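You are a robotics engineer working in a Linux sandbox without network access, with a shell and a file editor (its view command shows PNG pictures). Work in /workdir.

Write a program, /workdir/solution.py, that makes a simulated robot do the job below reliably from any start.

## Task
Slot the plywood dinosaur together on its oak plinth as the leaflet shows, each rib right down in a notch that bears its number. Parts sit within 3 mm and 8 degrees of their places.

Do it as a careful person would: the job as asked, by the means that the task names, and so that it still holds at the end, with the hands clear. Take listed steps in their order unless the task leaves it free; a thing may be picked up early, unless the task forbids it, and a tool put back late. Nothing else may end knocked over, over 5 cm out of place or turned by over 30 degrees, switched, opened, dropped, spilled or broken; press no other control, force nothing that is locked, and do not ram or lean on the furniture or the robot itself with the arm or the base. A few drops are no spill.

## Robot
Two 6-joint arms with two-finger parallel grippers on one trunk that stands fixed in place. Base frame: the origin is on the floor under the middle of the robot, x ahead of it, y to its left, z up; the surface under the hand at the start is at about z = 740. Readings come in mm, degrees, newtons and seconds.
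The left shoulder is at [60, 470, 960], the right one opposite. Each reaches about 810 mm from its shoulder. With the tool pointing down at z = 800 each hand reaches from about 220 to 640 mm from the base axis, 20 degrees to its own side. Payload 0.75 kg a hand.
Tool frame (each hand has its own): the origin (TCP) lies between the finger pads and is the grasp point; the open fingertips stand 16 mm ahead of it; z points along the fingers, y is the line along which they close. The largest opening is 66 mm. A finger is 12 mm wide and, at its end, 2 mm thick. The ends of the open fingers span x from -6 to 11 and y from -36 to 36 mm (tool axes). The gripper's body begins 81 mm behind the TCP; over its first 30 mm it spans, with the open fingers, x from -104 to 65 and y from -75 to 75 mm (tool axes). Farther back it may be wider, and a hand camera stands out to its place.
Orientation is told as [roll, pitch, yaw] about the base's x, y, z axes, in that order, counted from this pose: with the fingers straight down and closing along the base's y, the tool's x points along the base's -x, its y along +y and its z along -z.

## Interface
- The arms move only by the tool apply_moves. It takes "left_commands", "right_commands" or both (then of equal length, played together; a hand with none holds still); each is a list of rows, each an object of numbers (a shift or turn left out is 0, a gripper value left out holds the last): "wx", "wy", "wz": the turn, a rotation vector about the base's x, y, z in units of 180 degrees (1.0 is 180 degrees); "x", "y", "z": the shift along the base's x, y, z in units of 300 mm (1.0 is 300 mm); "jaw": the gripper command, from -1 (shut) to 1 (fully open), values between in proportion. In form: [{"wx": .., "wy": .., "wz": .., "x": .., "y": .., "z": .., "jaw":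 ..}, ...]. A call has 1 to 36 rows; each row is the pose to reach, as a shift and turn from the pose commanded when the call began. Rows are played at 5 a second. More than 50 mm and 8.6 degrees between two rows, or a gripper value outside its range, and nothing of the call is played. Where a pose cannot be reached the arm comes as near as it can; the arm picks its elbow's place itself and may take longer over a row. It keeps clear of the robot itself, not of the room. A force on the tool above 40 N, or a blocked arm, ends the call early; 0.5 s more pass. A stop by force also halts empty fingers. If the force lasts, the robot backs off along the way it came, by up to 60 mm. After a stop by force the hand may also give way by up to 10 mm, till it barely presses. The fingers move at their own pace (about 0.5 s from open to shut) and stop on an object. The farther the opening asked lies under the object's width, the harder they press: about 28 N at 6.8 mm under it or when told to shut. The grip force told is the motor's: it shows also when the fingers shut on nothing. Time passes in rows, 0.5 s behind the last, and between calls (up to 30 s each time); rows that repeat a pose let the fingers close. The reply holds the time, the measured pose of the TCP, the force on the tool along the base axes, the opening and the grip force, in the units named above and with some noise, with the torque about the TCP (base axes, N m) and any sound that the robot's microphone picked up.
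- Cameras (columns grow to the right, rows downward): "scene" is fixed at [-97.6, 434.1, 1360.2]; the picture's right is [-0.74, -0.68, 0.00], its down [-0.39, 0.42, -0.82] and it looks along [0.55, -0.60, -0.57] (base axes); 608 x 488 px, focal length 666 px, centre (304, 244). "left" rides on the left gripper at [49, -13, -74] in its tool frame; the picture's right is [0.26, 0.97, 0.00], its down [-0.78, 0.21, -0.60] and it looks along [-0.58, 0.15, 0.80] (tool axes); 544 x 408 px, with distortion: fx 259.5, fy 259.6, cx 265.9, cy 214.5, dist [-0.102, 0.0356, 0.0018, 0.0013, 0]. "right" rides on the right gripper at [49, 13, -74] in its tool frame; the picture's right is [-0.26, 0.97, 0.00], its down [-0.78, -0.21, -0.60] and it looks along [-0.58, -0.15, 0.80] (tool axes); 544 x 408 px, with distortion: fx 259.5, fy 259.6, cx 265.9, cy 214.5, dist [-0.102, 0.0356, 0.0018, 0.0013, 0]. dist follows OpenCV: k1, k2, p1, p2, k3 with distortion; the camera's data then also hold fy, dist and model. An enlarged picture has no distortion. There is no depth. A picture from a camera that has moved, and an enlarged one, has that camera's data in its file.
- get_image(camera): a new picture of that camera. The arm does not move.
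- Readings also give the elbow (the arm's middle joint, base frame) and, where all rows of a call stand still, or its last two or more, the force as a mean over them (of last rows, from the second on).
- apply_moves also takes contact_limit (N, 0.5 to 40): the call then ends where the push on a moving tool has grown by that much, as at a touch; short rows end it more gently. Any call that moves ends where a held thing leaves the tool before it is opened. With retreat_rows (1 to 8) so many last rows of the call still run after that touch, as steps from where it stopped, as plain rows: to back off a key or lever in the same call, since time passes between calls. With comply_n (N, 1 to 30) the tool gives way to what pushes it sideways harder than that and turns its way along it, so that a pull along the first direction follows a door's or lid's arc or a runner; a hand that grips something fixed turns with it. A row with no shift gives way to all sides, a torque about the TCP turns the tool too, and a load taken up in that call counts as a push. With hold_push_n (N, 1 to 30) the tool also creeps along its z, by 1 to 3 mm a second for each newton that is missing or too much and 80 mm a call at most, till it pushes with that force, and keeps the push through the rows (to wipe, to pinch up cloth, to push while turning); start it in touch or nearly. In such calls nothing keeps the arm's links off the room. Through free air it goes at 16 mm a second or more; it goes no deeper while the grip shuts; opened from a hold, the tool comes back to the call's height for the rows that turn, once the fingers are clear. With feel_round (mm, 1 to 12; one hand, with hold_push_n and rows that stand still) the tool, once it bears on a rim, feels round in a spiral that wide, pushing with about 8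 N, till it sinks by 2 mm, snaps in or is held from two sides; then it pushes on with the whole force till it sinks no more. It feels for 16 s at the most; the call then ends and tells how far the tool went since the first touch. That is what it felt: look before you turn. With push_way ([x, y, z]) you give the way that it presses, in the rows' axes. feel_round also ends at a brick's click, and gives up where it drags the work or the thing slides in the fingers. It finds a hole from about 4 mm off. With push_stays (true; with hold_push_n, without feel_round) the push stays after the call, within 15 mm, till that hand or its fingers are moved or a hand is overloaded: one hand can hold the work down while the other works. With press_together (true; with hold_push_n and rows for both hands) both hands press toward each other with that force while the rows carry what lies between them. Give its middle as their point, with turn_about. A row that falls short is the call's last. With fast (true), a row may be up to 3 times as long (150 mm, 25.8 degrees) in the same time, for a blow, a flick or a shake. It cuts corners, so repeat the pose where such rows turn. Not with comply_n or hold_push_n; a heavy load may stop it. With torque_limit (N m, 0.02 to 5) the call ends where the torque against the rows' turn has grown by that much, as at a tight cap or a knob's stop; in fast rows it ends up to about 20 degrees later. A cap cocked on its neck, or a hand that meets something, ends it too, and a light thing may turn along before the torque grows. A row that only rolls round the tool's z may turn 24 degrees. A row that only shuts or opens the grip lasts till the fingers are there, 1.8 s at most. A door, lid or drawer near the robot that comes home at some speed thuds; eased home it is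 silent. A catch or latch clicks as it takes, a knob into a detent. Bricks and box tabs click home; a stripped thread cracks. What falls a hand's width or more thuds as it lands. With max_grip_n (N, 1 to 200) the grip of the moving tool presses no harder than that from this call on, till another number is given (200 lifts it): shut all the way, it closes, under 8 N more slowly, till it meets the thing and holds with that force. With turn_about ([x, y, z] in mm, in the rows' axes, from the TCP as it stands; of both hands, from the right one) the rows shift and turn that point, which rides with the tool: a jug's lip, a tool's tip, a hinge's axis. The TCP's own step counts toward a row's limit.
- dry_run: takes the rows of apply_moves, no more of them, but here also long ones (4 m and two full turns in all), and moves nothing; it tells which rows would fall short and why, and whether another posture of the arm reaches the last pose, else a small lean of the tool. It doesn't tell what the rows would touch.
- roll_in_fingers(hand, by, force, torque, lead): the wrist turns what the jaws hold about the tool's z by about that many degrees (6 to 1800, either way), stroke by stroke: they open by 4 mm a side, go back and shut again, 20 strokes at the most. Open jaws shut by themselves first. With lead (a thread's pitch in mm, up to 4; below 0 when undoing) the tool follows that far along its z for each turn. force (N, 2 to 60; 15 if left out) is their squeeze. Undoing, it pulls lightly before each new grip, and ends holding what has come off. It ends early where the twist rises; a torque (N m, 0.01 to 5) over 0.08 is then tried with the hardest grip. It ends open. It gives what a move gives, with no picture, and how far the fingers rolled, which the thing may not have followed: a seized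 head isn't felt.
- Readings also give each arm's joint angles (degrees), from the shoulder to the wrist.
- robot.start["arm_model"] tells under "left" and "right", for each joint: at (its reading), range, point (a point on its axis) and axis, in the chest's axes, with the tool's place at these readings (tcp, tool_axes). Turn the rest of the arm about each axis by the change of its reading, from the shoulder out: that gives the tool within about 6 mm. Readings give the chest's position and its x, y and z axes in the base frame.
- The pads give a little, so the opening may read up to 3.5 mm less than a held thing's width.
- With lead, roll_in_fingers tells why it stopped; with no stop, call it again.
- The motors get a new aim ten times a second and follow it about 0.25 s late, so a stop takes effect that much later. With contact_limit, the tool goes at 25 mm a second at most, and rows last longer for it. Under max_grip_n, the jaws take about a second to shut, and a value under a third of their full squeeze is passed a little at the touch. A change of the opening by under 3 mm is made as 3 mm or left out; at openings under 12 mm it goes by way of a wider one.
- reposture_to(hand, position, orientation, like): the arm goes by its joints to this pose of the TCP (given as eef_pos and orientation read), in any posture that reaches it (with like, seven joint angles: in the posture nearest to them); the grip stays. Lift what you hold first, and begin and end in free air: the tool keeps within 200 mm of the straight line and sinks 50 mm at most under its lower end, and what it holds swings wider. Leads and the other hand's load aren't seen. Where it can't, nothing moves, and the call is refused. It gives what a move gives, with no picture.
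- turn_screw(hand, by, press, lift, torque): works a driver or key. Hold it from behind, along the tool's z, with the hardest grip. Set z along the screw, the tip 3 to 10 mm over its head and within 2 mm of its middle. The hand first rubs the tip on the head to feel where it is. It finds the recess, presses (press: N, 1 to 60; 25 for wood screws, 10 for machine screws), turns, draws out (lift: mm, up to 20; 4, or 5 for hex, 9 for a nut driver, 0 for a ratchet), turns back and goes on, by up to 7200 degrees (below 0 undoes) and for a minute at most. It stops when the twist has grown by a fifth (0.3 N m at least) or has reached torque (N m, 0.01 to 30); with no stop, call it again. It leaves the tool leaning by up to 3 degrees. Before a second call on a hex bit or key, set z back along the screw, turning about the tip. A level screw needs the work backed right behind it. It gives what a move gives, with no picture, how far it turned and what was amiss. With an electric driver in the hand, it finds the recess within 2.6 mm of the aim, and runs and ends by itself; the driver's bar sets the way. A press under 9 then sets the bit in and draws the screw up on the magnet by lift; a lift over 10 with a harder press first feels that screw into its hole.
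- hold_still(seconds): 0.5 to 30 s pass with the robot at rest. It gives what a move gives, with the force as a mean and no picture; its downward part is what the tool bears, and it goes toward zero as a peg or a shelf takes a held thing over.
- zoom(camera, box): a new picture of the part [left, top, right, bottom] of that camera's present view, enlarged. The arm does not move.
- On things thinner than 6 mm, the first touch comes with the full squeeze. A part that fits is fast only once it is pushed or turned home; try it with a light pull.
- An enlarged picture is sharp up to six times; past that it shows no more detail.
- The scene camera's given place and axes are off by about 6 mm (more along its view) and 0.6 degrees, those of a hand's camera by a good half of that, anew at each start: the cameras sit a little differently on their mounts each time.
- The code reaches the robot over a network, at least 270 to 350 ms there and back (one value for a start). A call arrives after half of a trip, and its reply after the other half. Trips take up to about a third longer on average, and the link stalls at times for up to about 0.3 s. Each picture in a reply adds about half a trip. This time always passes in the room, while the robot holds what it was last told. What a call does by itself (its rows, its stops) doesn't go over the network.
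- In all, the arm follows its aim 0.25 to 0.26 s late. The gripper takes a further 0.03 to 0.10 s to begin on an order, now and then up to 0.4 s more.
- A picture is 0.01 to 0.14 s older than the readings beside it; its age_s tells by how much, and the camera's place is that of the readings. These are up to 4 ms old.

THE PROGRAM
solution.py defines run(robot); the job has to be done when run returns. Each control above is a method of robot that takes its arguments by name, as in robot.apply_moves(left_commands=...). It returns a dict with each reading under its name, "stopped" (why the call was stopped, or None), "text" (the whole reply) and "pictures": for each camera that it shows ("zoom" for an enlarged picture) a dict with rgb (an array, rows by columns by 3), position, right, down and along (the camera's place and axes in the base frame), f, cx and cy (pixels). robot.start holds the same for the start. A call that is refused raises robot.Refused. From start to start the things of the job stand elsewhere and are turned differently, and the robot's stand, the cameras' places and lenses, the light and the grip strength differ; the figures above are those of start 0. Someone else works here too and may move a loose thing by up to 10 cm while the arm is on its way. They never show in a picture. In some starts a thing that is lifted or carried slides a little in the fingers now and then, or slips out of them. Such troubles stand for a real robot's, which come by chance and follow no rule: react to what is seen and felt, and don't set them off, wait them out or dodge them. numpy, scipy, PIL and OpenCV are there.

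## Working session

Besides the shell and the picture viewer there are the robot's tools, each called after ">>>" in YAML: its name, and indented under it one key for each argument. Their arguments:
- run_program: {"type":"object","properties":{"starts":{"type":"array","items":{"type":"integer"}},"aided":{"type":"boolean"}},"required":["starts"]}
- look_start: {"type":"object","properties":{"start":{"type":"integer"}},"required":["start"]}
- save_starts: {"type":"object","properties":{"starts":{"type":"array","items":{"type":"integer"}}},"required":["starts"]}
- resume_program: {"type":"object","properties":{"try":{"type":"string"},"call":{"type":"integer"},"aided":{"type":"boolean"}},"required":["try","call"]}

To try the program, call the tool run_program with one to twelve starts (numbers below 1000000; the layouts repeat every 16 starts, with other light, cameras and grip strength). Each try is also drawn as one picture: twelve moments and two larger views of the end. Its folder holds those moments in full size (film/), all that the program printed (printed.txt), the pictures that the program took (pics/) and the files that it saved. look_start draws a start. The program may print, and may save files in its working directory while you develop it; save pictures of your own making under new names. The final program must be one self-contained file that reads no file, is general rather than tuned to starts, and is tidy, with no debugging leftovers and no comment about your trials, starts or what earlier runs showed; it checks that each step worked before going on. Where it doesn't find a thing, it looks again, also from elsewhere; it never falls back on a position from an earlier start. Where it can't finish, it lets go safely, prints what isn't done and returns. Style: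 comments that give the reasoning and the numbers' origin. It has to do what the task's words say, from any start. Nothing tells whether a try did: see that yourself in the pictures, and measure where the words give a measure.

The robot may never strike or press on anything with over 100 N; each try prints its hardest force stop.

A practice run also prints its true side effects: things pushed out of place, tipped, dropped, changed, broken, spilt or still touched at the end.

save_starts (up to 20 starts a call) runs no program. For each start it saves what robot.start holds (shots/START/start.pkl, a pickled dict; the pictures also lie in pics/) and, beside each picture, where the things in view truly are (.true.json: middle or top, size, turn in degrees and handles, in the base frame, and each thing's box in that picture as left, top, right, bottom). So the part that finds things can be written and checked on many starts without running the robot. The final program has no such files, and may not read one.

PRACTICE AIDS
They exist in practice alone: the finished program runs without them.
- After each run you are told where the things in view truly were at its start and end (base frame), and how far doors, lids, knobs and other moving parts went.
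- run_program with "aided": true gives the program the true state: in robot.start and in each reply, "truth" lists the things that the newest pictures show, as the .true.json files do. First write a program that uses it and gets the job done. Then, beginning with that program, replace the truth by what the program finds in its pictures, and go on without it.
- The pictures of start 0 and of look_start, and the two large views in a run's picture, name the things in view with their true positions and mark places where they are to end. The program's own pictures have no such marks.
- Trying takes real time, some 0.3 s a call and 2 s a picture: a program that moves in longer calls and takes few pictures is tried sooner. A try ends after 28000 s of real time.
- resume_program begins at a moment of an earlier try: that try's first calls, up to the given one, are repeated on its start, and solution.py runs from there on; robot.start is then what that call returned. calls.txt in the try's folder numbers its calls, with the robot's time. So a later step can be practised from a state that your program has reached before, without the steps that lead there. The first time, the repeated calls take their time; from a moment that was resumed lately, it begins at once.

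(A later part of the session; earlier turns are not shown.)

```bash
cd /workdir; cat src/00_head.py src/10_solids.py src/20_kit.py
```

```text
"""Slots the plywood dinosaur together on its oak plinth, in the leaflet's order.

Lengths are in mm and poses are 4 x 4 matrices.
"""
import collections
import copy
import functools
import itertools

import cv2
import numpy as np
from scipy.ndimage import gaussian_filter
from scipy.optimize import least_squares, linear_sum_assignment
from scipy.spatial import ConvexHull
from scipy.spatial.transform import Rotation


class Trouble(Exception):
    """A step did not work; the text says what was seen or felt."""


# ---------------------------------------------------------------- poses

def twist(six):
    """The pose made of a shift and a rotation vector."""
    pose = np.eye(4)
    pose[:3, :3] = cv2.Rodrigues(np.array(six[3:], float))[0]
    pose[:3, 3] = six[:3]
    return pose


def untwist(pose):
    return np.r_[pose[:3, 3], Rotation.from_matrix(pose[:3, :3]).as_rotvec()]


def shift(x=0.0, y=0.0, z=0.0):
    return twist([x, y, z, 0, 0, 0])


def turn(x=0.0, y=0.0, z=0.0):
    """A turn about the origin, as a rotation vector in degrees."""
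    return twist(np.radians([0, 0, 0, x, y, z]))


def frame(origin, axes):
    """The pose with the given origin and (rounded) x, y and z axes."""
    u, _, v = np.linalg.svd(np.array(axes, float).T)
    pose = shift(*origin)
    pose[:3, :3] = u @ v
    return pose


def inverse(pose):
    back = np.eye(4)
    back[:3, :3] = pose[:3, :3].T
    back[:3, 3] = -pose[:3, 3] @ pose[:3, :3]
    return back


def place(pose, points):
    return np.asarray(points, float) @ pose[:3, :3].T + pose[:3, 3]


def step_to(goal, pose):
    """The shift and turn, along the outer axes, that take pose to goal."""
    return np.r_[goal[:3, 3] - pose[:3, 3], untwist(goal @ inverse(pose))[3:]]


def stepped(pose, six):
    return shift(*(pose[:3, 3] + six[:3])) @ twist(np.r_[0, 0, 0, six[3:]]) @ shift(*-pose[:3, 3]) @ pose


def apart(one, other):
    """How far two poses differ: mm and degrees."""
    six = step_to(one, other)
    return np.linalg.norm(six[:3]), np.degrees(np.linalg.norm(six[3:]))


def line(start, end, mm, degrees):
    """Poses from start (left out) to end, at most so many mm and degrees apart."""
    count = int(np.ceil(max(np.max(np.divide(apart(start, end), (mm, degrees))), 1)))
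    six = step_to(end, start)
    return [stepped(start, six * (k + 1) / count) for k in range(count)]


def passing(corners):
    """Poses along straight lines through the corners, close enough to show up what is in the way."""
    return [pose for start, end in zip(corners, corners[1:]) for pose in line(start, end, 40, 20)]


def heading(pose):
    """The direction of a pose's x axis over the table, in degrees."""
    return np.degrees(np.arctan2(pose[1, 0], pose[0, 0]))


def leeway(mm, degrees, pivot=np.eye(4)):
    """How a body may be off: standard deviations along and about the axes of a pivot in it,
    as a matrix that turns unit errors into twists of the body."""
    axes = pivot[:3, :3]
    carry = np.block([[axes, np.cross(pivot[:3, 3], axes.T).T], [np.zeros((3, 3)), axes]])
    return carry * np.r_[np.broadcast_to(mm, 3), np.radians(np.broadcast_to(degrees, 3))]


# ---------------------------------------------------------------- solids and bodies

BACKDROP, FACE, CUT, STAINED, HOLE, OAK, OAK_SIDE, RIM, BLACK = range(9)
# How the materials look beside the grey table, measured in hand camera pictures as logarithms:
# brightness, red over green, green over blue. Differences of these ignore light and colour cast.
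LOOKS = np.array([[0, 0, 0], [-.2, .17, .36], [.15, .16, .34], [-.7, .18, .15], [-1.2, .18, .2],
                  [-.2, .28, .34], [-.8, .27, .32], [-.3, .16, .32], [-1.2, 0, 0]])


def dotted(segments, pitch):
    """Points along straight edges, and the edges' directions there."""
    points, tangents = [], []
    for start, end in segments:
        length = np.linalg.norm(end - start)
        count = max(1, round(length / pitch))
        points += [start + (end - start) * (k + .5) / count for k in range(count)]
        tangents += [(end - start) / length] * count
    return np.array(points), np.array(tangents)


class Board:
    """A board cut to an outline. It stands in the x-z plane, or lies flat with its top at z = 0."""

    def __init__(self, outline, thickness, flat=False, holes=(), face=FACE, side=CUT, pitch=2.0):
        self.axes = np.eye(3) if flat else np.array([[1., 0, 0], [0, 0, -1], [0, 1, 0]])
        low, high = (-thickness, 0) if flat else (-thickness / 2, thickness / 2)
        self.outline, self.face, self.side = np.array(outline, float), face, side
        self.sides = np.roll(self.outline, -1, 0) - self.outline
        self.holes = np.array(holes, float).reshape(-1, 2, 2)
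        self.box = np.array([[*self.outline.min(0), low], [*self.outline.max(0), high]])
        rings = [np.c_[self.outline, np.full(len(self.outline), level)] for level in (low, high)]
        rings += [np.array([(a, b, high), (c, b, high), (c, d, high), (a, d, high)])
                  for (a, b), (c, d) in self.holes]
        rings = [ring @ self.axes.T for ring in rings]
        self.corners = np.vstack(rings[:2])
        segments = [pair for ring in rings for pair in zip(ring, np.roll(ring, -1, 0))]
        self.points, self.tangents = dotted(segments + list(zip(*rings[:2])), pitch)
        self.skin = np.vstack([self.corners, self.points])

    def outside(self, points):
        """About how far points lie outside (below zero: inside)."""
        points = points @ self.axes
        beyond = np.maximum(self.box[0] - points, points - self.box[1])
        far = beyond.max(1)
        near = np.flatnonzero(far < 15)
        away = points[near, None, :2] - self.outline
        share = np.clip((away * self.sides).sum(2) / (self.sides ** 2).sum(1), 0, 1)
        rim = np.linalg.norm(away - share[..., None] * self.sides, axis=2).min(1)
        # A point is within the outline if an odd number of sides pass on its right.
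        share = away[..., 1] / (self.sides[:, 1] + 1e-12)
        inside = ((share >= 0) & (share < 1) & (away[..., 0] < share * self.sides[:, 0])).sum(1) % 2 == 1
        far[near] = np.maximum(np.where(inside, -rim, rim), beyond[near, 2])
        return far

    def cast(self, origin, rays):
        """Where rays from the origin first hit: depth (in ray lengths), facet and material."""
        depth, facet, material = np.full(len(rays), np.inf), *np.zeros((2, len(rays)), int)
        origin, rays = origin @ self.axes, rays @ self.axes + 1e-12
        slabs = (self.box[:, None] - origin) / rays
        enter, leave = np.maximum(slabs.min(0), 0), slabs.max(0)
        near = np.flatnonzero(enter.max(1) < leave.min(1))
        rays, enter, leave = rays[near], enter[near, 2:], leave[near, 2:]
        away = self.outline - origin[:2]
        slant = rays[:, :1] * self.sides[:, 1] - rays[:, 1:2] * self.sides[:, 0] + 1e-12
        reach = (away[:, 0] * self.sides[:, 1] - away[:, 1] * self.sides[:, 0]) / slant
        share = (away[:, 0] * rays[:, 1:2] - away[:, 1] * rays[:, :1]) / slant
        crossed = (share >= 0) & (share < 1)
        # An odd number of crossings before the ray enters the board's plane: it lands on the face.
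        on_face = (crossed & (reach < enter)).sum(1) % 2 == 1
        reach = np.where(crossed & (reach >= enter) & (reach < leave), reach, np.inf)
        spot = (origin[:2] + enter * rays[:, :2])[:, None]
        in_hole = ((spot > self.holes[:, 0]) & (spot < self.holes[:, 1])).all(2).any(1)
        depth[near] = np.where(on_face, enter[:, 0], reach.min(1))
        facet[near] = np.where(on_face, -1, reach.argmin(1))
        material[near] = np.where(on_face, np.where(in_hole, HOLE, self.face), self.side)
        return depth, facet, material


class Lump:
    """A convex piece of a black gripper. Only the edges listed are known well enough to be fitted."""

    def __init__(self, corners, edges=()):
        self.corners = np.array(corners, float)
        self.planes = np.unique(ConvexHull(self.corners).equations.round(6), axis=0)
        self.points, self.tangents = (dotted(self.corners[list(edges)], 1.0) if edges
                                      else np.zeros((2, 0, 3)))
        self.skin = np.vstack([self.corners, dotted(itertools.combinations(self.corners, 2), 15)[0]])

    def outside(self, points):
        """About how far points lie outside (below zero: inside)."""
        return (points @ self.planes[:, :3].T + self.planes[:, 3]).max(-1)

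    def cast(self, origin, rays):
        slant = rays @ self.planes[:, :3].T + 1e-12
        reach = -(self.planes[:, :3] @ origin + self.planes[:, 3]) / slant
        enter = np.where(slant < 0, reach, -np.inf).max(1)
        leave = np.where(slant > 0, reach, np.inf).min(1)
        depth = np.where((enter < leave) & (enter > 0), enter, np.inf)
        return depth, np.zeros(len(rays), int), np.full(len(rays), BLACK)


class Body:
    """A solid (or a bare frame) with its pose in its parent; without a parent, in the room."""

    def __init__(self, solid=None, local=np.eye(4), parent=None, name=""):
        self.solid, self.local, self.parent, self.name = solid, local, parent, name

    @property
    def pose(self):
        return self.local if self.parent is None else self.parent.pose @ self.local

    def rides_on(self, other):
        return self is other or (self.parent is not None and self.parent.rides_on(other))

    def hang_on(self, parent):
        """Changes the parent without moving."""
        self.local = self.pose if parent is None else inverse(parent.pose) @ self.pose
        self.parent = parent


def corners_of(bodies):
    return np.vstack([place(body.pose, body.solid.corners) for body in bodies])


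def clearance(bodies, others):
    """About how far some bodies stay from others (below zero: they collide)."""
    if not others:
        return np.inf
    points = np.vstack([place(body.pose, body.solid.skin) for body in others])
    return min(body.solid.outside(place(inverse(body.pose), points)).min() for body in bodies)


# ---------------------------------------------------------------- the kit, as measured in close-ups

PLY = 6.0            # thickness of every part
SLOT = 3.3           # half the width of every slot and notch
LEG_PITCH = 66.0     # mortises, and the notches under the backbone, from the middle
SUNK = 12.0          # depth of the racks' slots and of the mortises
FLIP = turn(z=180)   # all parts but the backbone look the same when turned round
RACK_SLOTS = np.arange(-120, 121, 30)
SLOTS = [shift(x, 0, -SUNK) @ turn(z=90) for x in RACK_SLOTS]   # how the parts stand in a rack
# The backbone's notches from head to tail, for ribs 1 to 7, ribs 7 to 1 and the two spikes.
NOTCHES = np.r_[np.arange(-143, 144, 22), 169, 195]
RISE = [29, 34, 41, 49.4, 57.4, 63.75, 67.1]
FLOORS = np.r_[RISE, RISE[::-1], 23.8, 21.4]
TOOTH = 11.0         # height of the teeth over the notches' floors


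def mirrored(half):
    return [*half, *[(-x, z) for x, z in half[::-1] if x > 0]]


def oblong(x, y):
    return [(-x, -y), (x, -y), (x, y), (-x, y)]


def rib_outline(size):
    width, slot, crest = 16 + 5 * size, 18 + 6 * size, 23 + 3 * size
    neck, plate = slot + 14, 9.5 + size / 2
    return mirrored([(0, neck + crest), (plate, neck + .66 * crest), (plate, neck + .36 * crest), (7, neck),
                     (.55 * width, neck - 4), (.9 * width, 19 + 5 * size), (width, 9 + 3 * size),
                     (.62 * width + 7.1, 0), (.62 * width - 1.4, 0), (.65 * width - 1.5, 2 + 3 * size),
                     (.43 * width, 5 + 5 * size), (5.4, slot - 13), (SLOT, slot - 10), (SLOT, slot)])


def backbone_outline():
    def notch(at, floor, fore, aft, way):
        return [(at - 6, fore), (at - SLOT, fore - 3 * way), (at - SLOT, floor),
                (at + SLOT, floor), (at + SLOT, aft - 3 * way), (at + 6, aft)]

    def back(at):
        return np.interp(at, np.r_[-166, NOTCHES, 212], np.r_[34.5, FLOORS + TOOTH, 30])

    points = [(-217.5, 21), (-200.8, 34.5), (-182.8, 39), (-166.3, 34.5)]
    for at, floor in zip(NOTCHES, FLOORS):
        points += notch(at, floor, back(at - 6), back(at + 6), 1)
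    points += [(212, 30), (236, 37.5), (216, 15.3), (192, 7), (169, 8.7), (143, 11.3), (121, 14), (99, 17)]
    belly = [(77, 20.5), *notch(LEG_PITCH, 34, 23.3, 21.7, -1)[::-1], (55, 24.5), (33, 28.2), (11, 30)]
    points += mirrored(belly) + [(-99, 17), (-121, 14), (-143, 11.3), (-166.8, 8.3)]
    return points + [(-178.8, 2.5), (-208.8, .5), (-211.5, 7), (-195.5, 11.3), (-215.5, 12.3)]


SHAPES = {f"rib {size}": Board(rib_outline(size), PLY) for size in range(1, 8)}
SHAPES["leg frame"] = Board(mirrored([(SLOT, 88), (SLOT, 97), (5.8, 100), (20, 100), (34, 86), (40, 58), (38, 12),
                                      (37, 0), (21, 0), (20, 12), (22, 48), (14, 66), (0, 70)]), PLY)
SHAPES["spike"] = Board(mirrored([(8, 38), (27.7, 62), (15, 22), (15, 0), (5.4, 0), (5.4, 9), (SLOT, 12), (SLOT, 22)]),
                        PLY)
BACKBONE = Board(backbone_outline(), PLY)
PLINTH = Board(mirrored([(148, -60), (160, -48), (160, 48), (148, 60)]), 22, True,
               [((x - 3.5, y - 9.5), (x + 3.5, y + 9.5)) for x, y in oblong(LEG_PITCH, 29)], OAK, OAK_SIDE, 3)
RACK = Board(oblong(140, 55), 18, True, [((x - 3.4, -46), (x + 3.4, 46)) for x in RACK_SLOTS], STAINED, RIM, 3)
STAND = Board(oblong(85, 25), 6, True, (), STAINED, RIM, 3)
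UPRIGHT = Board([(-24, 0), (24, 0), (16, 45), (-16, 45)], PLY, face=STAINED)

# The gripper in its tool frame. A finger is given for y > 0, with its pad at y = 0.
TIP = 16.0
PAD = shift(3.6, 0, TIP)   # midway between the fingers' ends


def sections(*levels):
    """The corners of oblong cross sections, each given as z, its range of x and its range of y."""
    return [(x, y, z) for z, across, thick in levels for y in thick for x in across]


FINGER = [Lump(sections((TIP, (-1.36, 8.65), (0, 1.56)), (-14, (-11.8, 14.6), (2.85, 15.1))),
               [(0, 1), (2, 3), (0, 2), (1, 3), (0, 4), (1, 5), (2, 6), (3, 7)]),
          Lump(sections((-14, (-11.8, 14.6), (2.85, 15.1)), (-33, (-20, 18.5), (4.5, 23.5)))),
          Lump(sections((-33, (-20, 18.5), (4.5, 23.5)), (-50, (-29, 27), (6.5, 26)), (-75, (-22, 18), (7, 26))))]
GRIPPER = [Lump(sections((near, across, (-half, half)), (far, across, (-half, half))))
           for near, far, across, half in ((-75, -102, (-26, 18), 75),      # rail
                                           (-75, -96, (18, 65), 25),        # camera
                                           (-95, -142, (-120, -26), 25),    # housing opposite the camera
                                           (-102, -230, (-42, 25), 38))]    # wrist
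LIMB = Lump(sections((0, (-40, 40), (-40, 40)), (300, (-40, 40), (-40, 40))))   # forearm or upper arm, along z
```

```bash
cd /workdir; cat src/30_vision.py; cat dev/ed.py dev/spy.py dev/full.py dev/drops.py dev/t18.py
```

```text
# ---------------------------------------------------------------- seeing

def channels(rgb):
    """Brightness, red over green and green over blue, as logarithms (the 6 calms dark pixels)."""
    return np.log(rgb + 6) @ np.float32([[1 / 3, 1, 0], [1 / 3, -1, 1], [1 / 3, 0, -1]])


def sample(image, pixels):
    return cv2.remap(image, pixels.astype(np.float32), None, cv2.INTER_LINEAR, borderMode=cv2.BORDER_REPLICATE)


class View:
    """An undistorted picture, the camera that took it and the grippers as they stood then."""

    def __init__(self, picture, camera, grippers):
        self.rgb = np.float32(picture["rgb"])
        self.focus, self.centre = picture["f"], np.array([picture["cx"], picture["cy"]]) - .5
        self.camera, self.grippers = camera, grippers

    def pixels(self, points):
        return points[..., :2] / np.maximum(points[..., 2:], 1) * self.focus + self.centre

    def rays(self, pixels):
        return np.c_[(pixels - self.centre) / self.focus, np.ones(len(pixels))]

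    def within(self, pixels):
        return ((pixels > 3) & (pixels < np.array(self.rgb.shape[1::-1]) - 4)).all(-1)

    def cast(self, bodies, rays):
        """Depth, body, facet and material of what each ray meets first."""
        found = [np.full(len(rays), np.inf), *np.zeros((3, len(rays)), int)]
        for number, body in enumerate([*bodies, *self.grippers]):
            eye = inverse(body.pose) @ self.camera.pose
            depth, facet, material = body.solid.cast(eye[:3, 3], rays @ eye[:3, :3].T)
            nearer = depth < found[0]
            found = [np.where(nearer, new, old) for new, old in zip((depth, number + 1, facet, material), found)]
        return found


class Edges:
    """Points on the edges of some bodies that a view should show, with the materials on both sides."""

    def __init__(self, view, scene, bodies, room=2.0):
        poses = [inverse(view.camera.pose) @ body.pose for body in bodies]
        self.view, self.bodies = view, bodies
        self.owner = np.concatenate([np.full(len(body.solid.points), k) for k, body in enumerate(bodies)])
        self.points = np.vstack([place(pose, body.solid.points) for pose, body in zip(poses, bodies)])
        self.along = np.vstack([body.solid.tangents @ pose[:3, :3].T for pose, body in zip(poses, bodies)])
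        self.pixels = view.pixels(self.points)
        self.keep((self.points[:, 2] > 20) & view.within(self.pixels))
        self.keep(view.cast(scene, self.points)[0] > 1 - .15 / self.points[:, 2])
        self.along = view.pixels(self.points + .1 * self.along) - self.pixels
        length = np.linalg.norm(self.along, axis=1) + 1e-9
        self.along /= length[:, None]
        self.across = self.along[:, ::-1] * (1, -1)
        beside = np.vstack([self.pixels + self.across * offset for offset in (-room, -.05, .05, room)])
        _, body, facet, material = (found.reshape(4, -1) for found in view.cast(scene, view.rays(beside)))
        self.sides = material[1:3].T
        # An edge between two pieces of plywood shows only by its shading, so it is a weak witness.
        self.clear = (material[1] != material[2]) & ~np.isin(self.sides, (FACE, CUT)).all(1)
        self.keep((material[0] == material[1]) & (material[2] == material[3])
                  & (self.clear | (body[1] != body[2]) | (facet[1] != facet[2]))
                  & (self.sides != BLACK).any(1) & (length * self.points[:, 2] / view.focus > .025))

    def keep(self, chosen):
        for name, value in vars(self).items():
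            if isinstance(value, np.ndarray):
                setattr(self, name, value[chosen])

    def slopes(self, free):
        """Pixels by which each edge moves across itself per unit error of the free bodies."""
        x, y, z = self.points.T
        pull = np.c_[self.across, -(self.across[:, 0] * x + self.across[:, 1] * y) / z]
        pull *= (self.view.focus / z)[:, None]
        blocks = []
        for body, spread in free.items():
            pose = inverse(self.view.camera.pose) @ body.pose
            local = pull @ pose[:3, :3]
            carried = np.array([owner.rides_on(body) for owner in self.bodies], int)[self.owner]
            sign = carried - self.view.camera.rides_on(body)
            blocks.append(np.c_[local, np.cross(place(inverse(pose), self.points), local)] @ spread * sign[:, None])
        return np.hstack(blocks)

    def profile(self, reach, pitch):
        """How much each place across each edge looks like that edge (0 to 1), and its steepness there."""
        pad = round(2.5 / pitch)
        offsets = np.arange(-reach / pitch - pad, reach / pitch + pad + 1) * pitch
        spots = self.pixels[:, None] + self.across[:, None] * offsets[:, None]
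        rgb = sum(sample(self.view.rgb, spots + self.along[:, None] * side) for side in (-1.2, 0, 1.2)) / 3

        def at(*steps):
            return sum(rgb[:, pad + k:len(offsets) - pad + k] for k in steps) / len(steps)

        jump = channels(at(pad, pad - 1)) - channels(at(-pad, 1 - pad))
        wanted = (LOOKS[self.sides[:, 1]] - LOOKS[self.sides[:, 0]])[:, None]
        # Brightness changes with shading, most of all on upright parts and behind them. Deep shade
        # takes on the colour of the wood around, glare greys the stain, and blur takes up to half the colour.
        light = np.where(np.isin(self.sides, (BACKDROP, FACE, CUT)).any(1), .5, .35)[:, None]
        tint = np.select([self.sides == dark for dark in (BLACK, HOLE, STAINED)], [.15, .09, .07], .04).max(1)[:, None]
        miss, colour = jump[..., 1:] - .85 * wanted[..., 1:], .25 * wanted[..., 1:]
        doubt = tint ** 2 + (.08 * jump[..., 0] * (self.sides != BACKDROP).all(1)[:, None]) ** 2
        misfit = (miss ** 2).sum(2) - (miss * colour).sum(2) ** 2 / (doubt + (colour ** 2).sum(2))
        misfit = misfit / doubt + ((jump[..., 0] - wanted[..., 0]) / light) ** 2
        # A clear edge must also show a good part of its contrast, the right way round.
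        keen = wanted / np.dstack(np.broadcast_arrays(light ** 2, doubt, doubt))
        contrast = (jump * keen).sum(2) / ((wanted * keen).sum(2) + 1e-9)
        contrast = np.where(self.clear[:, None], np.clip(2.5 * contrast - .25, 0, 1), 1)
        one = round(1 / pitch)
        slope = (at(one) - at(-one)) / (rgb.mean(1, keepdims=True) + 6)
        steep = np.sqrt(slope.mean(2) ** 2 + 6 * slope.var(2))
        likeness = np.exp(-misfit / 4) * contrast * steep ** 2 / (steep ** 2 + .1 ** 2)
        return likeness * self.view.within(spots[:, pad:len(offsets) - pad]), steep

    def matches(self, reach):
        """The three likeliest places of each edge within reach: offsets in pixels, and scores."""
        likeness, steep = self.profile(reach + .5, .5)
        before, here, after = steep[:, :-2], steep[:, 1:-1], steep[:, 2:]
        score = np.where((here > before) & (here >= after), likeness[:, 1:-1], 0)
        bend = np.minimum(before - 2 * here + after, -1e-6)
        offset = np.arange(-reach, reach + .1, .5) + np.clip(.25 * (before - after) / bend, -.5, .5)
        best = np.argsort(-score, 1)[:, :3]
        return np.take_along_axis(offset, best, 1), np.take_along_axis(score, best, 1)

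    def found(self):
        """Which edges show in place: within a pixel or, in close-ups, 0.5 mm, the thickness of the outer ply."""
        offsets, scores = self.matches(4)
        allowed = np.maximum(1.25, .5 * self.view.focus / self.points[:, 2:])
        return ((np.abs(offsets) <= allowed) & (scores > .15)).any(1)


def visible_edges(views, scene, bodies, room=2.0):
    return [edges for edges in (Edges(view, scene, bodies, room) for view in views) if len(edges.owner)]


def support(views, scene, bodies):
    """Of the clear edge points that the views should show: the share that is found, and their number."""
    found = [hit for edges in visible_edges(views, scene, bodies) for hit in edges.found()[edges.clear]]
    return sum(found) / max(len(found), 1), len(found)


def certainty(views, scene, bodies):
    """The support, marked down where it rests on few points."""
    share, count = support(views, scene, bodies)
    return share * count / (count + 40)


def weakest_support(view, scene, bodies, root):
    """The support of the edges that would show a shift of the root along its x, or its y, whichever is
    less. A long thing that is pushed along itself keeps most of its edges, but not those. To keep
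    a handful of points from deciding, 30 more are counted as found."""
    edges = Edges(view, scene, bodies)
    if not edges.clear.any():
        return 0
    weights = (edges.slopes({root: leeway(1, 0)})[:, :2] * edges.points[:, 2:] / view.focus)[edges.clear] ** 2
    return ((edges.found()[edges.clear] @ weights + 30) / (weights.sum(0) + 30)).min()


def nudge(free, errors):
    for (body, spread), part in zip(free.items(), errors.reshape(len(free), -1)):
        body.local = body.local @ twist(spread @ part)


def rough_errors(views, scene, bodies, free):
    """Searches the whole leeway for the errors that put most clear edges on likely places."""
    reach, slopes, tables = 70, [], []
    for edges in visible_edges(views, scene, bodies, room=3.0):
        edges.keep(np.flatnonzero(edges.clear)[::1 + edges.clear.sum() // 300])
        if len(edges.owner):
            slopes.append(edges.slopes(free))
            tables.append(np.float32(edges.profile(reach, 1)[0]))
    if not slopes:
        return np.zeros(6 * len(free))
    slopes, table = np.vstack(slopes), np.vstack(tables)
    chance = np.random.default_rng(0)
    trials = chance.normal(size=(6000, slopes.shape[1]))
    # The best trials breed, in ever narrower steps and with ever less allowance in pixels.
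    for allowance, scatter in ((4, .3), (3, .2), (2, .12), (1, .07), (1, .04), (1, 0)):
        eased = cv2.GaussianBlur(cv2.dilate(table, np.ones((1, 2 * allowance + 1))), (0, 1), allowance)
        columns = np.clip(np.rint(trials @ slopes.T).astype(int) + reach, 0, 2 * reach)
        merit = eased[np.arange(len(table)), columns].mean(1) - .003 * (trials ** 2).sum(1)
        trials = np.repeat(trials[np.argsort(-merit)[:30]], 70, 0)
        trials[1:] += chance.normal(size=trials[1:].shape) * scatter
    return trials[0]


def fit(views, scene, bodies, free, search=False):
    """Moves the free bodies (a dict of their leeways) till the edges of bodies lie on those in the views.
    Returns the information gained, in the leeways' units."""
    total = np.zeros(6 * len(free))
    gained = np.zeros((len(total), len(total)))
    if search:
        total = rough_errors(views, scene, bodies, free)
        nudge(free, total)
    for reach in (8, 4, 3):
        seen = visible_edges(views, scene, bodies)
        if not seen:
            break
        slopes = np.vstack([edges.slopes(free) for edges in seen])
        offsets, scores = (np.vstack(part) for part in zip(*(edges.matches(reach) for edges in seen)))
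        scores *= np.where(np.concatenate([edges.clear for edges in seen]), 1, .3 * (reach < 8))[:, None]
        errors = np.zeros(len(total))
        # Each point leans to the match nearest to the present guess; far matches fade out step by step.
        for width in np.geomspace(.6 * reach, max(.5, reach / 6), 8):
            lean = scores * np.exp(-.5 * ((offsets - (slopes @ errors)[:, None]) / width) ** 2)
            trust = lean.sum(1) + 1e-9
            weight = .3 * scores[:, 0] * trust / (trust + .1)
            gained = slopes.T @ (slopes * weight[:, None])
            wish = slopes.T @ (weight * (lean * offsets).sum(1) / trust)
            errors = np.linalg.solve(gained + np.eye(len(total)), wish - total)
        nudge(free, errors)
        total = total + errors
    return gained


def wood_map(view, materials):
    """Per pixel, how much it looks like one of the materials."""
    looks = channels(cv2.GaussianBlur(view.rgb, (0, 0), 1.2))
    # Wood is yellower than all else, so the least yellow third of the lit pixels shows the cast of grey.
    lit = looks[looks[..., 0] > np.percentile(looks[..., 0], 40)]
    looks -= np.median(lit[lit[:, 2] <= np.percentile(lit[:, 2], 33)], 0)
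    misfit = (((looks[..., None, :] - LOOKS) / (.4, .05, .08)) ** 2).sum(-1)
    odds = np.exp(-misfit / 2) + 1e-4 * (np.arange(len(LOOKS)) == BACKDROP)
    odds[..., [HOLE, OAK_SIDE, RIM]] = 0
    return np.float32(odds[..., list(materials)].sum(-1) / odds.sum(-1))


def likely_places(view, bodies, materials, headings, around):
    """Poses on the table, within 300 mm of a point, where a patch of the materials has the plan of
    the bodies: the best, and up to two that are nearly as good. The first body carries the others."""
    cell, start = 3.0, bodies[0].pose
    height = start[2, 3]
    x, y = np.meshgrid(*(middle + np.arange(-450, 450, cell) for middle in around[:2]))
    points = place(inverse(view.camera.pose), np.dstack([x, y, np.full_like(x, height)]))
    pixels = view.pixels(points)
    shown = view.within(pixels) & (points[..., 2] > 50)
    shown[shown] = view.cast([], points[shown])[0] > 1
    wood = sample(wood_map(view, materials), pixels)
    found = []
    for angle in headings:
        plan = np.zeros((181, 181), np.uint8)
        for body in bodies:
            corners = place(turn(z=angle) @ inverse(start) @ body.pose, body.solid.corners)
            for ring in np.split(np.int32(np.rint(corners[:, :2] / cell)) + 90, 2):
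                cv2.fillPoly(plan, [ring], 1)
        rim = np.float32(cv2.dilate(plan, np.ones((13, 13))) - cv2.dilate(plan, np.ones((3, 3))))
        merit = (cv2.filter2D((wood - .2) * shown, -1, np.float32(plan / plan.sum()), borderType=0)
                 - cv2.filter2D(wood * shown, -1, rim / rim.sum(), borderType=0))
        merit[np.hypot(x - around[0], y - around[1]) > 300] = -1
        for _ in range(3):
            top = np.unravel_index(merit.argmax(), merit.shape)
            found.append((merit[top], shift(x[top], y[top], height) @ turn(z=angle)))
            merit[np.hypot(x - x[top], y - y[top]) < 60] = -1
    found.sort(key=lambda entry: -entry[0])
    best = []
    for merit, pose in found:
        if merit > max(.15, .8 * found[0][0]) and all(max(apart(pose, other)) > 30 for other in best):
            best.append(pose)
    return best[:3]


def stray_plywood(views, scene, points):
    """How far the views speak for plywood at a grid of points. A view that shows plywood where the
    scene has none counts for it, one that shows something else counts against it."""
    total = 0
    for view in views:
        wood = wood_map(view, (FACE, CUT))
        rays = view.rays(np.indices(wood.shape)[::-1].reshape(2, -1).T)
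        depth, _, _, material = (found.reshape(wood.shape) for found in view.cast(scene, rays))
        known = cv2.dilate(np.float32(np.isin(material, (FACE, CUT))), np.ones((5, 5)))
        local = place(inverse(view.camera.pose), points.reshape(len(points), -1, 3))
        pixels = view.pixels(local)
        shown = view.within(pixels) & (local[..., 2] < sample(np.float32(np.minimum(depth, 1e4)), pixels))
        total = total + shown * sample(wood * (1 - .8 * known) - (1 - wood), pixels)
    return total.reshape(points.shape[:-1]) / len(views)


def likely_poses(views, scene, solid, spot):
    """The five poses in which a board, lying anyhow over a spot of the table, best covers stray plywood."""
    cell, wide = 3.0, 150 + solid.box[1, 0]
    low = spot + (-wide, -wide, -cell / 2)
    grid = low + cell * np.moveaxis(np.indices(np.int32(np.array([2 * wide, 2 * wide, 200]) / cell)), 0, -1)
    stray = stray_plywood(views, scene, grid)
    stray[[0, -1]] = stray[:, [0, -1]] = stray[..., [0, -1]] = -1
    chance, middle = np.random.default_rng(0), solid.corners.mean(0)
    points = chance.uniform(*solid.box[..., :2], (2000, 2)) @ [[1, 0, 0], [0, 0, 1]]
    points = points[solid.outside(points) < -1][:150] - middle
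    # Each trial starts with one of its points on a likely spot; every other one lies flat.
    count, odds = 20000, np.maximum(gaussian_filter(stray, 1), 1e-3).ravel() ** 4
    turns = Rotation.random(count, chance).as_matrix()
    turns[::2] = Rotation.from_euler("xz", chance.uniform((90, 0), (90, 360), (count // 2, 2)), True).as_matrix()
    middles = (chance.choice(grid.reshape(-1, 3), count, p=odds / odds.sum())
               - np.einsum("nij,nj->ni", turns, chance.choice(points, count)))

    def merits(field, middles, turns):
        cells = np.int32(np.rint((middles[:, None] + points @ turns.swapaxes(1, 2) - low) / cell))
        return field.take(np.ravel_multi_index(cells.T, field.shape, mode="clip")).mean(0)

    # The better trials each climb on their own, in ever smaller steps and in an ever sharper field.
    for count, blur, mm in ((600, 1, 4), (200, .7, 2.5), (60, .5, 1.5)):
        field = gaussian_filter(stray, blur)
        best = np.argsort(-merits(field, middles, turns))[:count]
        middles, turns = middles[best], turns[best]
        for _ in range(150):
            steps = chance.normal(size=(count, 6)) * chance.uniform(0, mm, (count, 1))
            moved = middles + steps[:, :3], turns @ Rotation.from_rotvec(steps[:, 3:] / solid.box[1].max() * 2).as_matrix()
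            better = merits(field, *moved) > merits(field, middles, turns)
            middles[better], turns[better] = moved[0][better], moved[1][better]
    poses = []
    for best in np.argsort(-merits(field, middles, turns)):
        pose = frame(middles[best], turns[best].T) @ shift(*-middle)
        if all(max(apart(pose @ flip, other)) > 10 for other in poses for flip in (np.eye(4), FLIP)):
            poses.append(pose)
    return poses[:5]


def sub(f,a,b,n=1):
    s=open(f).read(); assert s.count(a)==n,(f,a[:60],s.count(a)); open(f,'w').write(s.replace(a,b))
def cut(f,a,z,b):
    "replaces from the start of a up to the start of z"
    s=open(f).read(); assert s.count(a)==1,(f,a,s.count(a)); i=s.index(a); j=s.index(z,i+1) if z else len(s); open(f,'w').write(s[:i]+b+s[j:])
H='src/00_head.py';S='src/10_solids.py';K='src/20_kit.py';V='src/30_vision.py';A='src/40_arm.py';B='src/50_bench.py';J='src/60_job.py'

# ================= DEV ONLY =================
import pickle as _pk, time as _tm, os as _os, sys as _sys, traceback as _tb
np.set_printoptions(precision=2,suppress=True,linewidth=200)
class Spy:
    def __init__(s,robot,n=0):
        s.r=robot; s.start=robot.start; s.Refused=robot.Refused; s.n=n; s.t=robot.start.get('t',0); s.last=robot.start; s.z=0; s.log=[]
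    def __getattr__(s,k):
        if k.startswith('__'): raise AttributeError(k)
        f=getattr(s.r,k)
        def g(**kw):
            r=f(**kw); s.n+=1; s.t=r.get('t',s.t)
            if 't' in r and 'left_force' in r: s.last=r
            if k=='zoom': s.z+=1
            s.log.append((s.n,k,{a:b for a,b in r.items() if a not in ('pictures','text') and (a!='truth' or k=='zoom')}))
            if r.get('stopped'): print('   !! stopped:',r['stopped'])
            for key in r:
                if 'leant' in key or 'out of reach' in key: print('   !!',s.n,key,r[key])
            if 'sound' in r['text'] or 'heard' in r['text']: print('   !! ',[l for l in r['text'].split('\n') if 'sound' in l or 'heard' in l])
            return r
        return g
    def __getstate__(s): return dict(n=s.n)
    def __setstate__(s,d): s.__dict__.update(d)
SPY=None; DRAW=False; REC=False; _k=[0]
_vi=View.__init__
def _init(s,*a): _vi(s,*a); s.index=SPY.z-1 if SPY else None; s.tag=TAG
View.__init__=_init; TAG=_os.urandom(4).hex()
def overlay(view,scene,bodies,k=2):
    im=cv2.resize(np.uint8(view.rgb),None,fx=k,fy=k,interpolation=cv2.INTER_CUBIC)
    for e in visible_edges([view],scene,bodies,.06):
        ok=e.matches(1)[1][:,0]>.15
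        for u,c,o in zip((e.pixels+.5)*k-.5,e.clear,ok):
            cv2.circle(im,(int(u[0]*16),int(u[1]*16)),9*k,((0,255,0) if o else (255,0,0)) if c else (0,160,255),-1,cv2.LINE_AA,4)
    return im
def snap(name,view,scene,bodies,k=1):
    cv2.imwrite('o%03d_%s.jpg'%(SPY.n if SPY else 0,name.replace(' ','')),overlay(view,scene,bodies,k)[...,::-1],[cv2.IMWRITE_JPEG_QUALITY,92])
_fit=fit
def fit(views,scene,bodies,free,search=False):
    who=_sys._getframe(1).f_code.co_name
    if REC and who!='sight': save((views,scene,bodies,free,search),'fits/%03d_%s.pkl'%(_k[0]+1,who),False)
    t=_tm.time(); b0={b:b.local for b in free}; g=_fit(views,scene,bodies,free,search); _k[0]+=1
    s='  fit%d@%d %s%s'%(_k[0],SPY.n if SPY else 0,who,' S' if search else '')
    for b in list(free)[:1 if who=='check_model' else 2]:
        d=untwist(inverse(b0[b])@b.local); s+=' | %s d=%s %s'%(b.name,d[:3].round(1),np.degrees(d[3:]).round(1))
    s+=' sup '+' '.join('%.2f/%d'%support([v],scene,bodies) for v in views)
    if who!='sight': print(s)
    if DRAW:
        for i,v in enumerate(views): snap('f%d_%d_%s'%(_k[0],i,list(free)[0].name),v,scene,bodies)
    return g
def _named():
    d={k:v for k,v in globals().items() if isinstance(v,(Board,Lump)) or (isinstance(v,type) and v.__module__==Board.__module__)}
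    d.update({'S'+k:v for k,v in SHAPES.items()}); d.update({'F%d'%i:v for i,v in enumerate(FINGER)}); d.update({'G%d'%i:v for i,v in enumerate(GRIPPER)}); d['SPY']=SPY
    return d
def save(obj,name,rgb=True):
    _os.makedirs(_os.path.dirname(name) or '.',exist_ok=True)
    ids={id(v):k for k,v in _named().items() if v is not None}
    class P(_pk.Pickler):
        def persistent_id(s,o): return ids.get(id(o))
        def reducer_override(s,o):
            if isinstance(o,View):
                st=dict(vars(o)); st['rgb']=np.uint8(st['rgb']) if rgb else None; return (object.__new__,(View,),st)
            if type(o).__module__==Board.__module__ and not isinstance(o,(type,BaseException)): return (object.__new__,(type(o),),vars(o))
            return NotImplemented
    with open(name,'wb') as f: P(f).dump((SPY.n if SPY else 0,obj))
def load(name):
    d=_named()
    class U(_pk.Unpickler):
        def persistent_load(s,k): return d.get(k)
    n,obj=U(open(name,'rb')).load()
    if SPY: SPY.n=n
    import gc
    for o in (obj[0] if '/fits/' in name else gc.get_objects()):
        if isinstance(o,View):
            if o.rgb is None:
                import glob
                o.rgb=cv2.imread(sorted(glob.glob(_os.path.dirname(_os.path.dirname(name))+'/pics/*zoom.png'),key=lambda f:int(f.split('/')[-1].split('_')[0]))[o.index])[...,::-1]
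            o.rgb=np.float32(o.rgb)
    return obj
def show_pose(M): return '%s %s'%(M[:3,3].round(1),np.degrees(untwist(M)[3:]).round(1))
def run(robot):
    global SPY,REC
    SPY=robot=Spy(robot); t=_tm.time(); REC=True
    out=_sys.stdout; _sys.stdout=open('log.txt','w',buffering=1); k=-1
    b=Job(robot)
    try:
        b.prepare()
        print('survey',robot.n,'calls',robot.t,'s; real',_tm.time()-t,''.join(p.name[-1] for p in b.parts),show_pose(b.plinth.pose))
        b.shots=[]; b.sightings=[]; save(b,'s0.pkl'); print('saved 0 at',robot.n)
        for k,seat in enumerate(b.seats):
            print('=== seat',k,seat.name); b.insist(b.fill,seat); save(b,'s%d.pkl'%(k+1)); print('saved',k+1,'at',robot.n,'t',robot.t)
        print('=== review'); b.review(); b.leave(); msg='done'
    except Exception as e:
        _tb.print_exc(file=_sys.stdout); msg='TROUBLE seat %d: %r'%(k,e); save(b,'fail.pkl')
        robot.hold_still(seconds=2)
        for c,box in (('left',[0,0,544,408]),('right',[0,0,544,408]),('scene',[0,0,608,488])): robot.zoom(camera=c,box=box)
    _pk.dump(robot.log,open('replies.pkl','wb'))
    print(msg,'at',robot.n); _sys.stdout=out; print(msg[:150],'at',robot.n,'real %.0f'%(_tm.time()-t))
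def run(robot):
    global SPY,REC
    SPY=robot=Spy(robot); t=_tm.time(); REC=True
    out=_sys.stdout; _sys.stdout=open('log.txt','w',buffering=1); k=-1
    b=Job(robot); rng=np.random.default_rng(int(abs(robot.start['left_force'][0])*1000+robot.start['left_eef_pos'][0]*10)); dropped=set(); res=[]
    fol=Arm.follow
    def follow(s,path,gap=None):
        if s.held and s.held not in dropped and len(path)>5 and _sys._getframe(2).f_code.co_name=='travel' and rng.random()<.4 and (s.held.name!='backbone' or rng.random()<.7):
            fol(s,path[:rng.integers(2,len(path)-1)],gap); p=s.held; dropped.add(p); s.held=None
            print('DROP',p.name,s.side,corners_of([p]).mean(0).round(),'at',robot.n); p.hang_on(None); s.send([s.aim]*4,20); s.send([s.aim]*3,0); raise Lost(p,'test drop')
        return fol(s,path,gap)
    Arm.follow=follow
    b.prepare(); b.shots=[]; b.sightings=[]
    for k,seat in enumerate(b.seats):
        print('=== seat',k,seat.name); n=len(dropped)
        try: b.insist(b.fill,seat); res.append('+' if len(dropped)>n else '.')
        except Exception as e:
            _tb.print_exc(file=_sys.stdout,limit=-2); res.append('X'); save(b,'fail%d.pkl'%k); print('saved fail at',robot.n)
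            for a in b.arms:
                if a.held: b.put_down(a)
            for p in b.parts:
                if p.parent is None: b.parts=[q for q in b.parts if q is not p]
            if k<3: break
            continue
        save(b,'s%d.pkl'%(k+1)); print('saved',k+1,'at',robot.n,'t',robot.t)
    _pk.dump(robot.log,open('replies.pkl','wb'))
    _sys.stdout=out; print(''.join(res),'real %.0f'%(_tm.time()-t))
def run(robot):
    global SPY,REC
    SPY=robot=Spy(robot); t=_tm.time(); REC=True
    b=load('/workdir/runs/038_start127/fail.pkl'); L,R=b.left,b.right; b.screens=[]
    for a in (L,R): a.read(robot.start); a.shut=a is L
    p,L.held=L.held,None
    b.recover(Lost(p,'')); print('real',_tm.time()-t)
    save(b,'found.pkl'); print('saved at',robot.n)
    b.insist(b.fill,b.seats[8])
```

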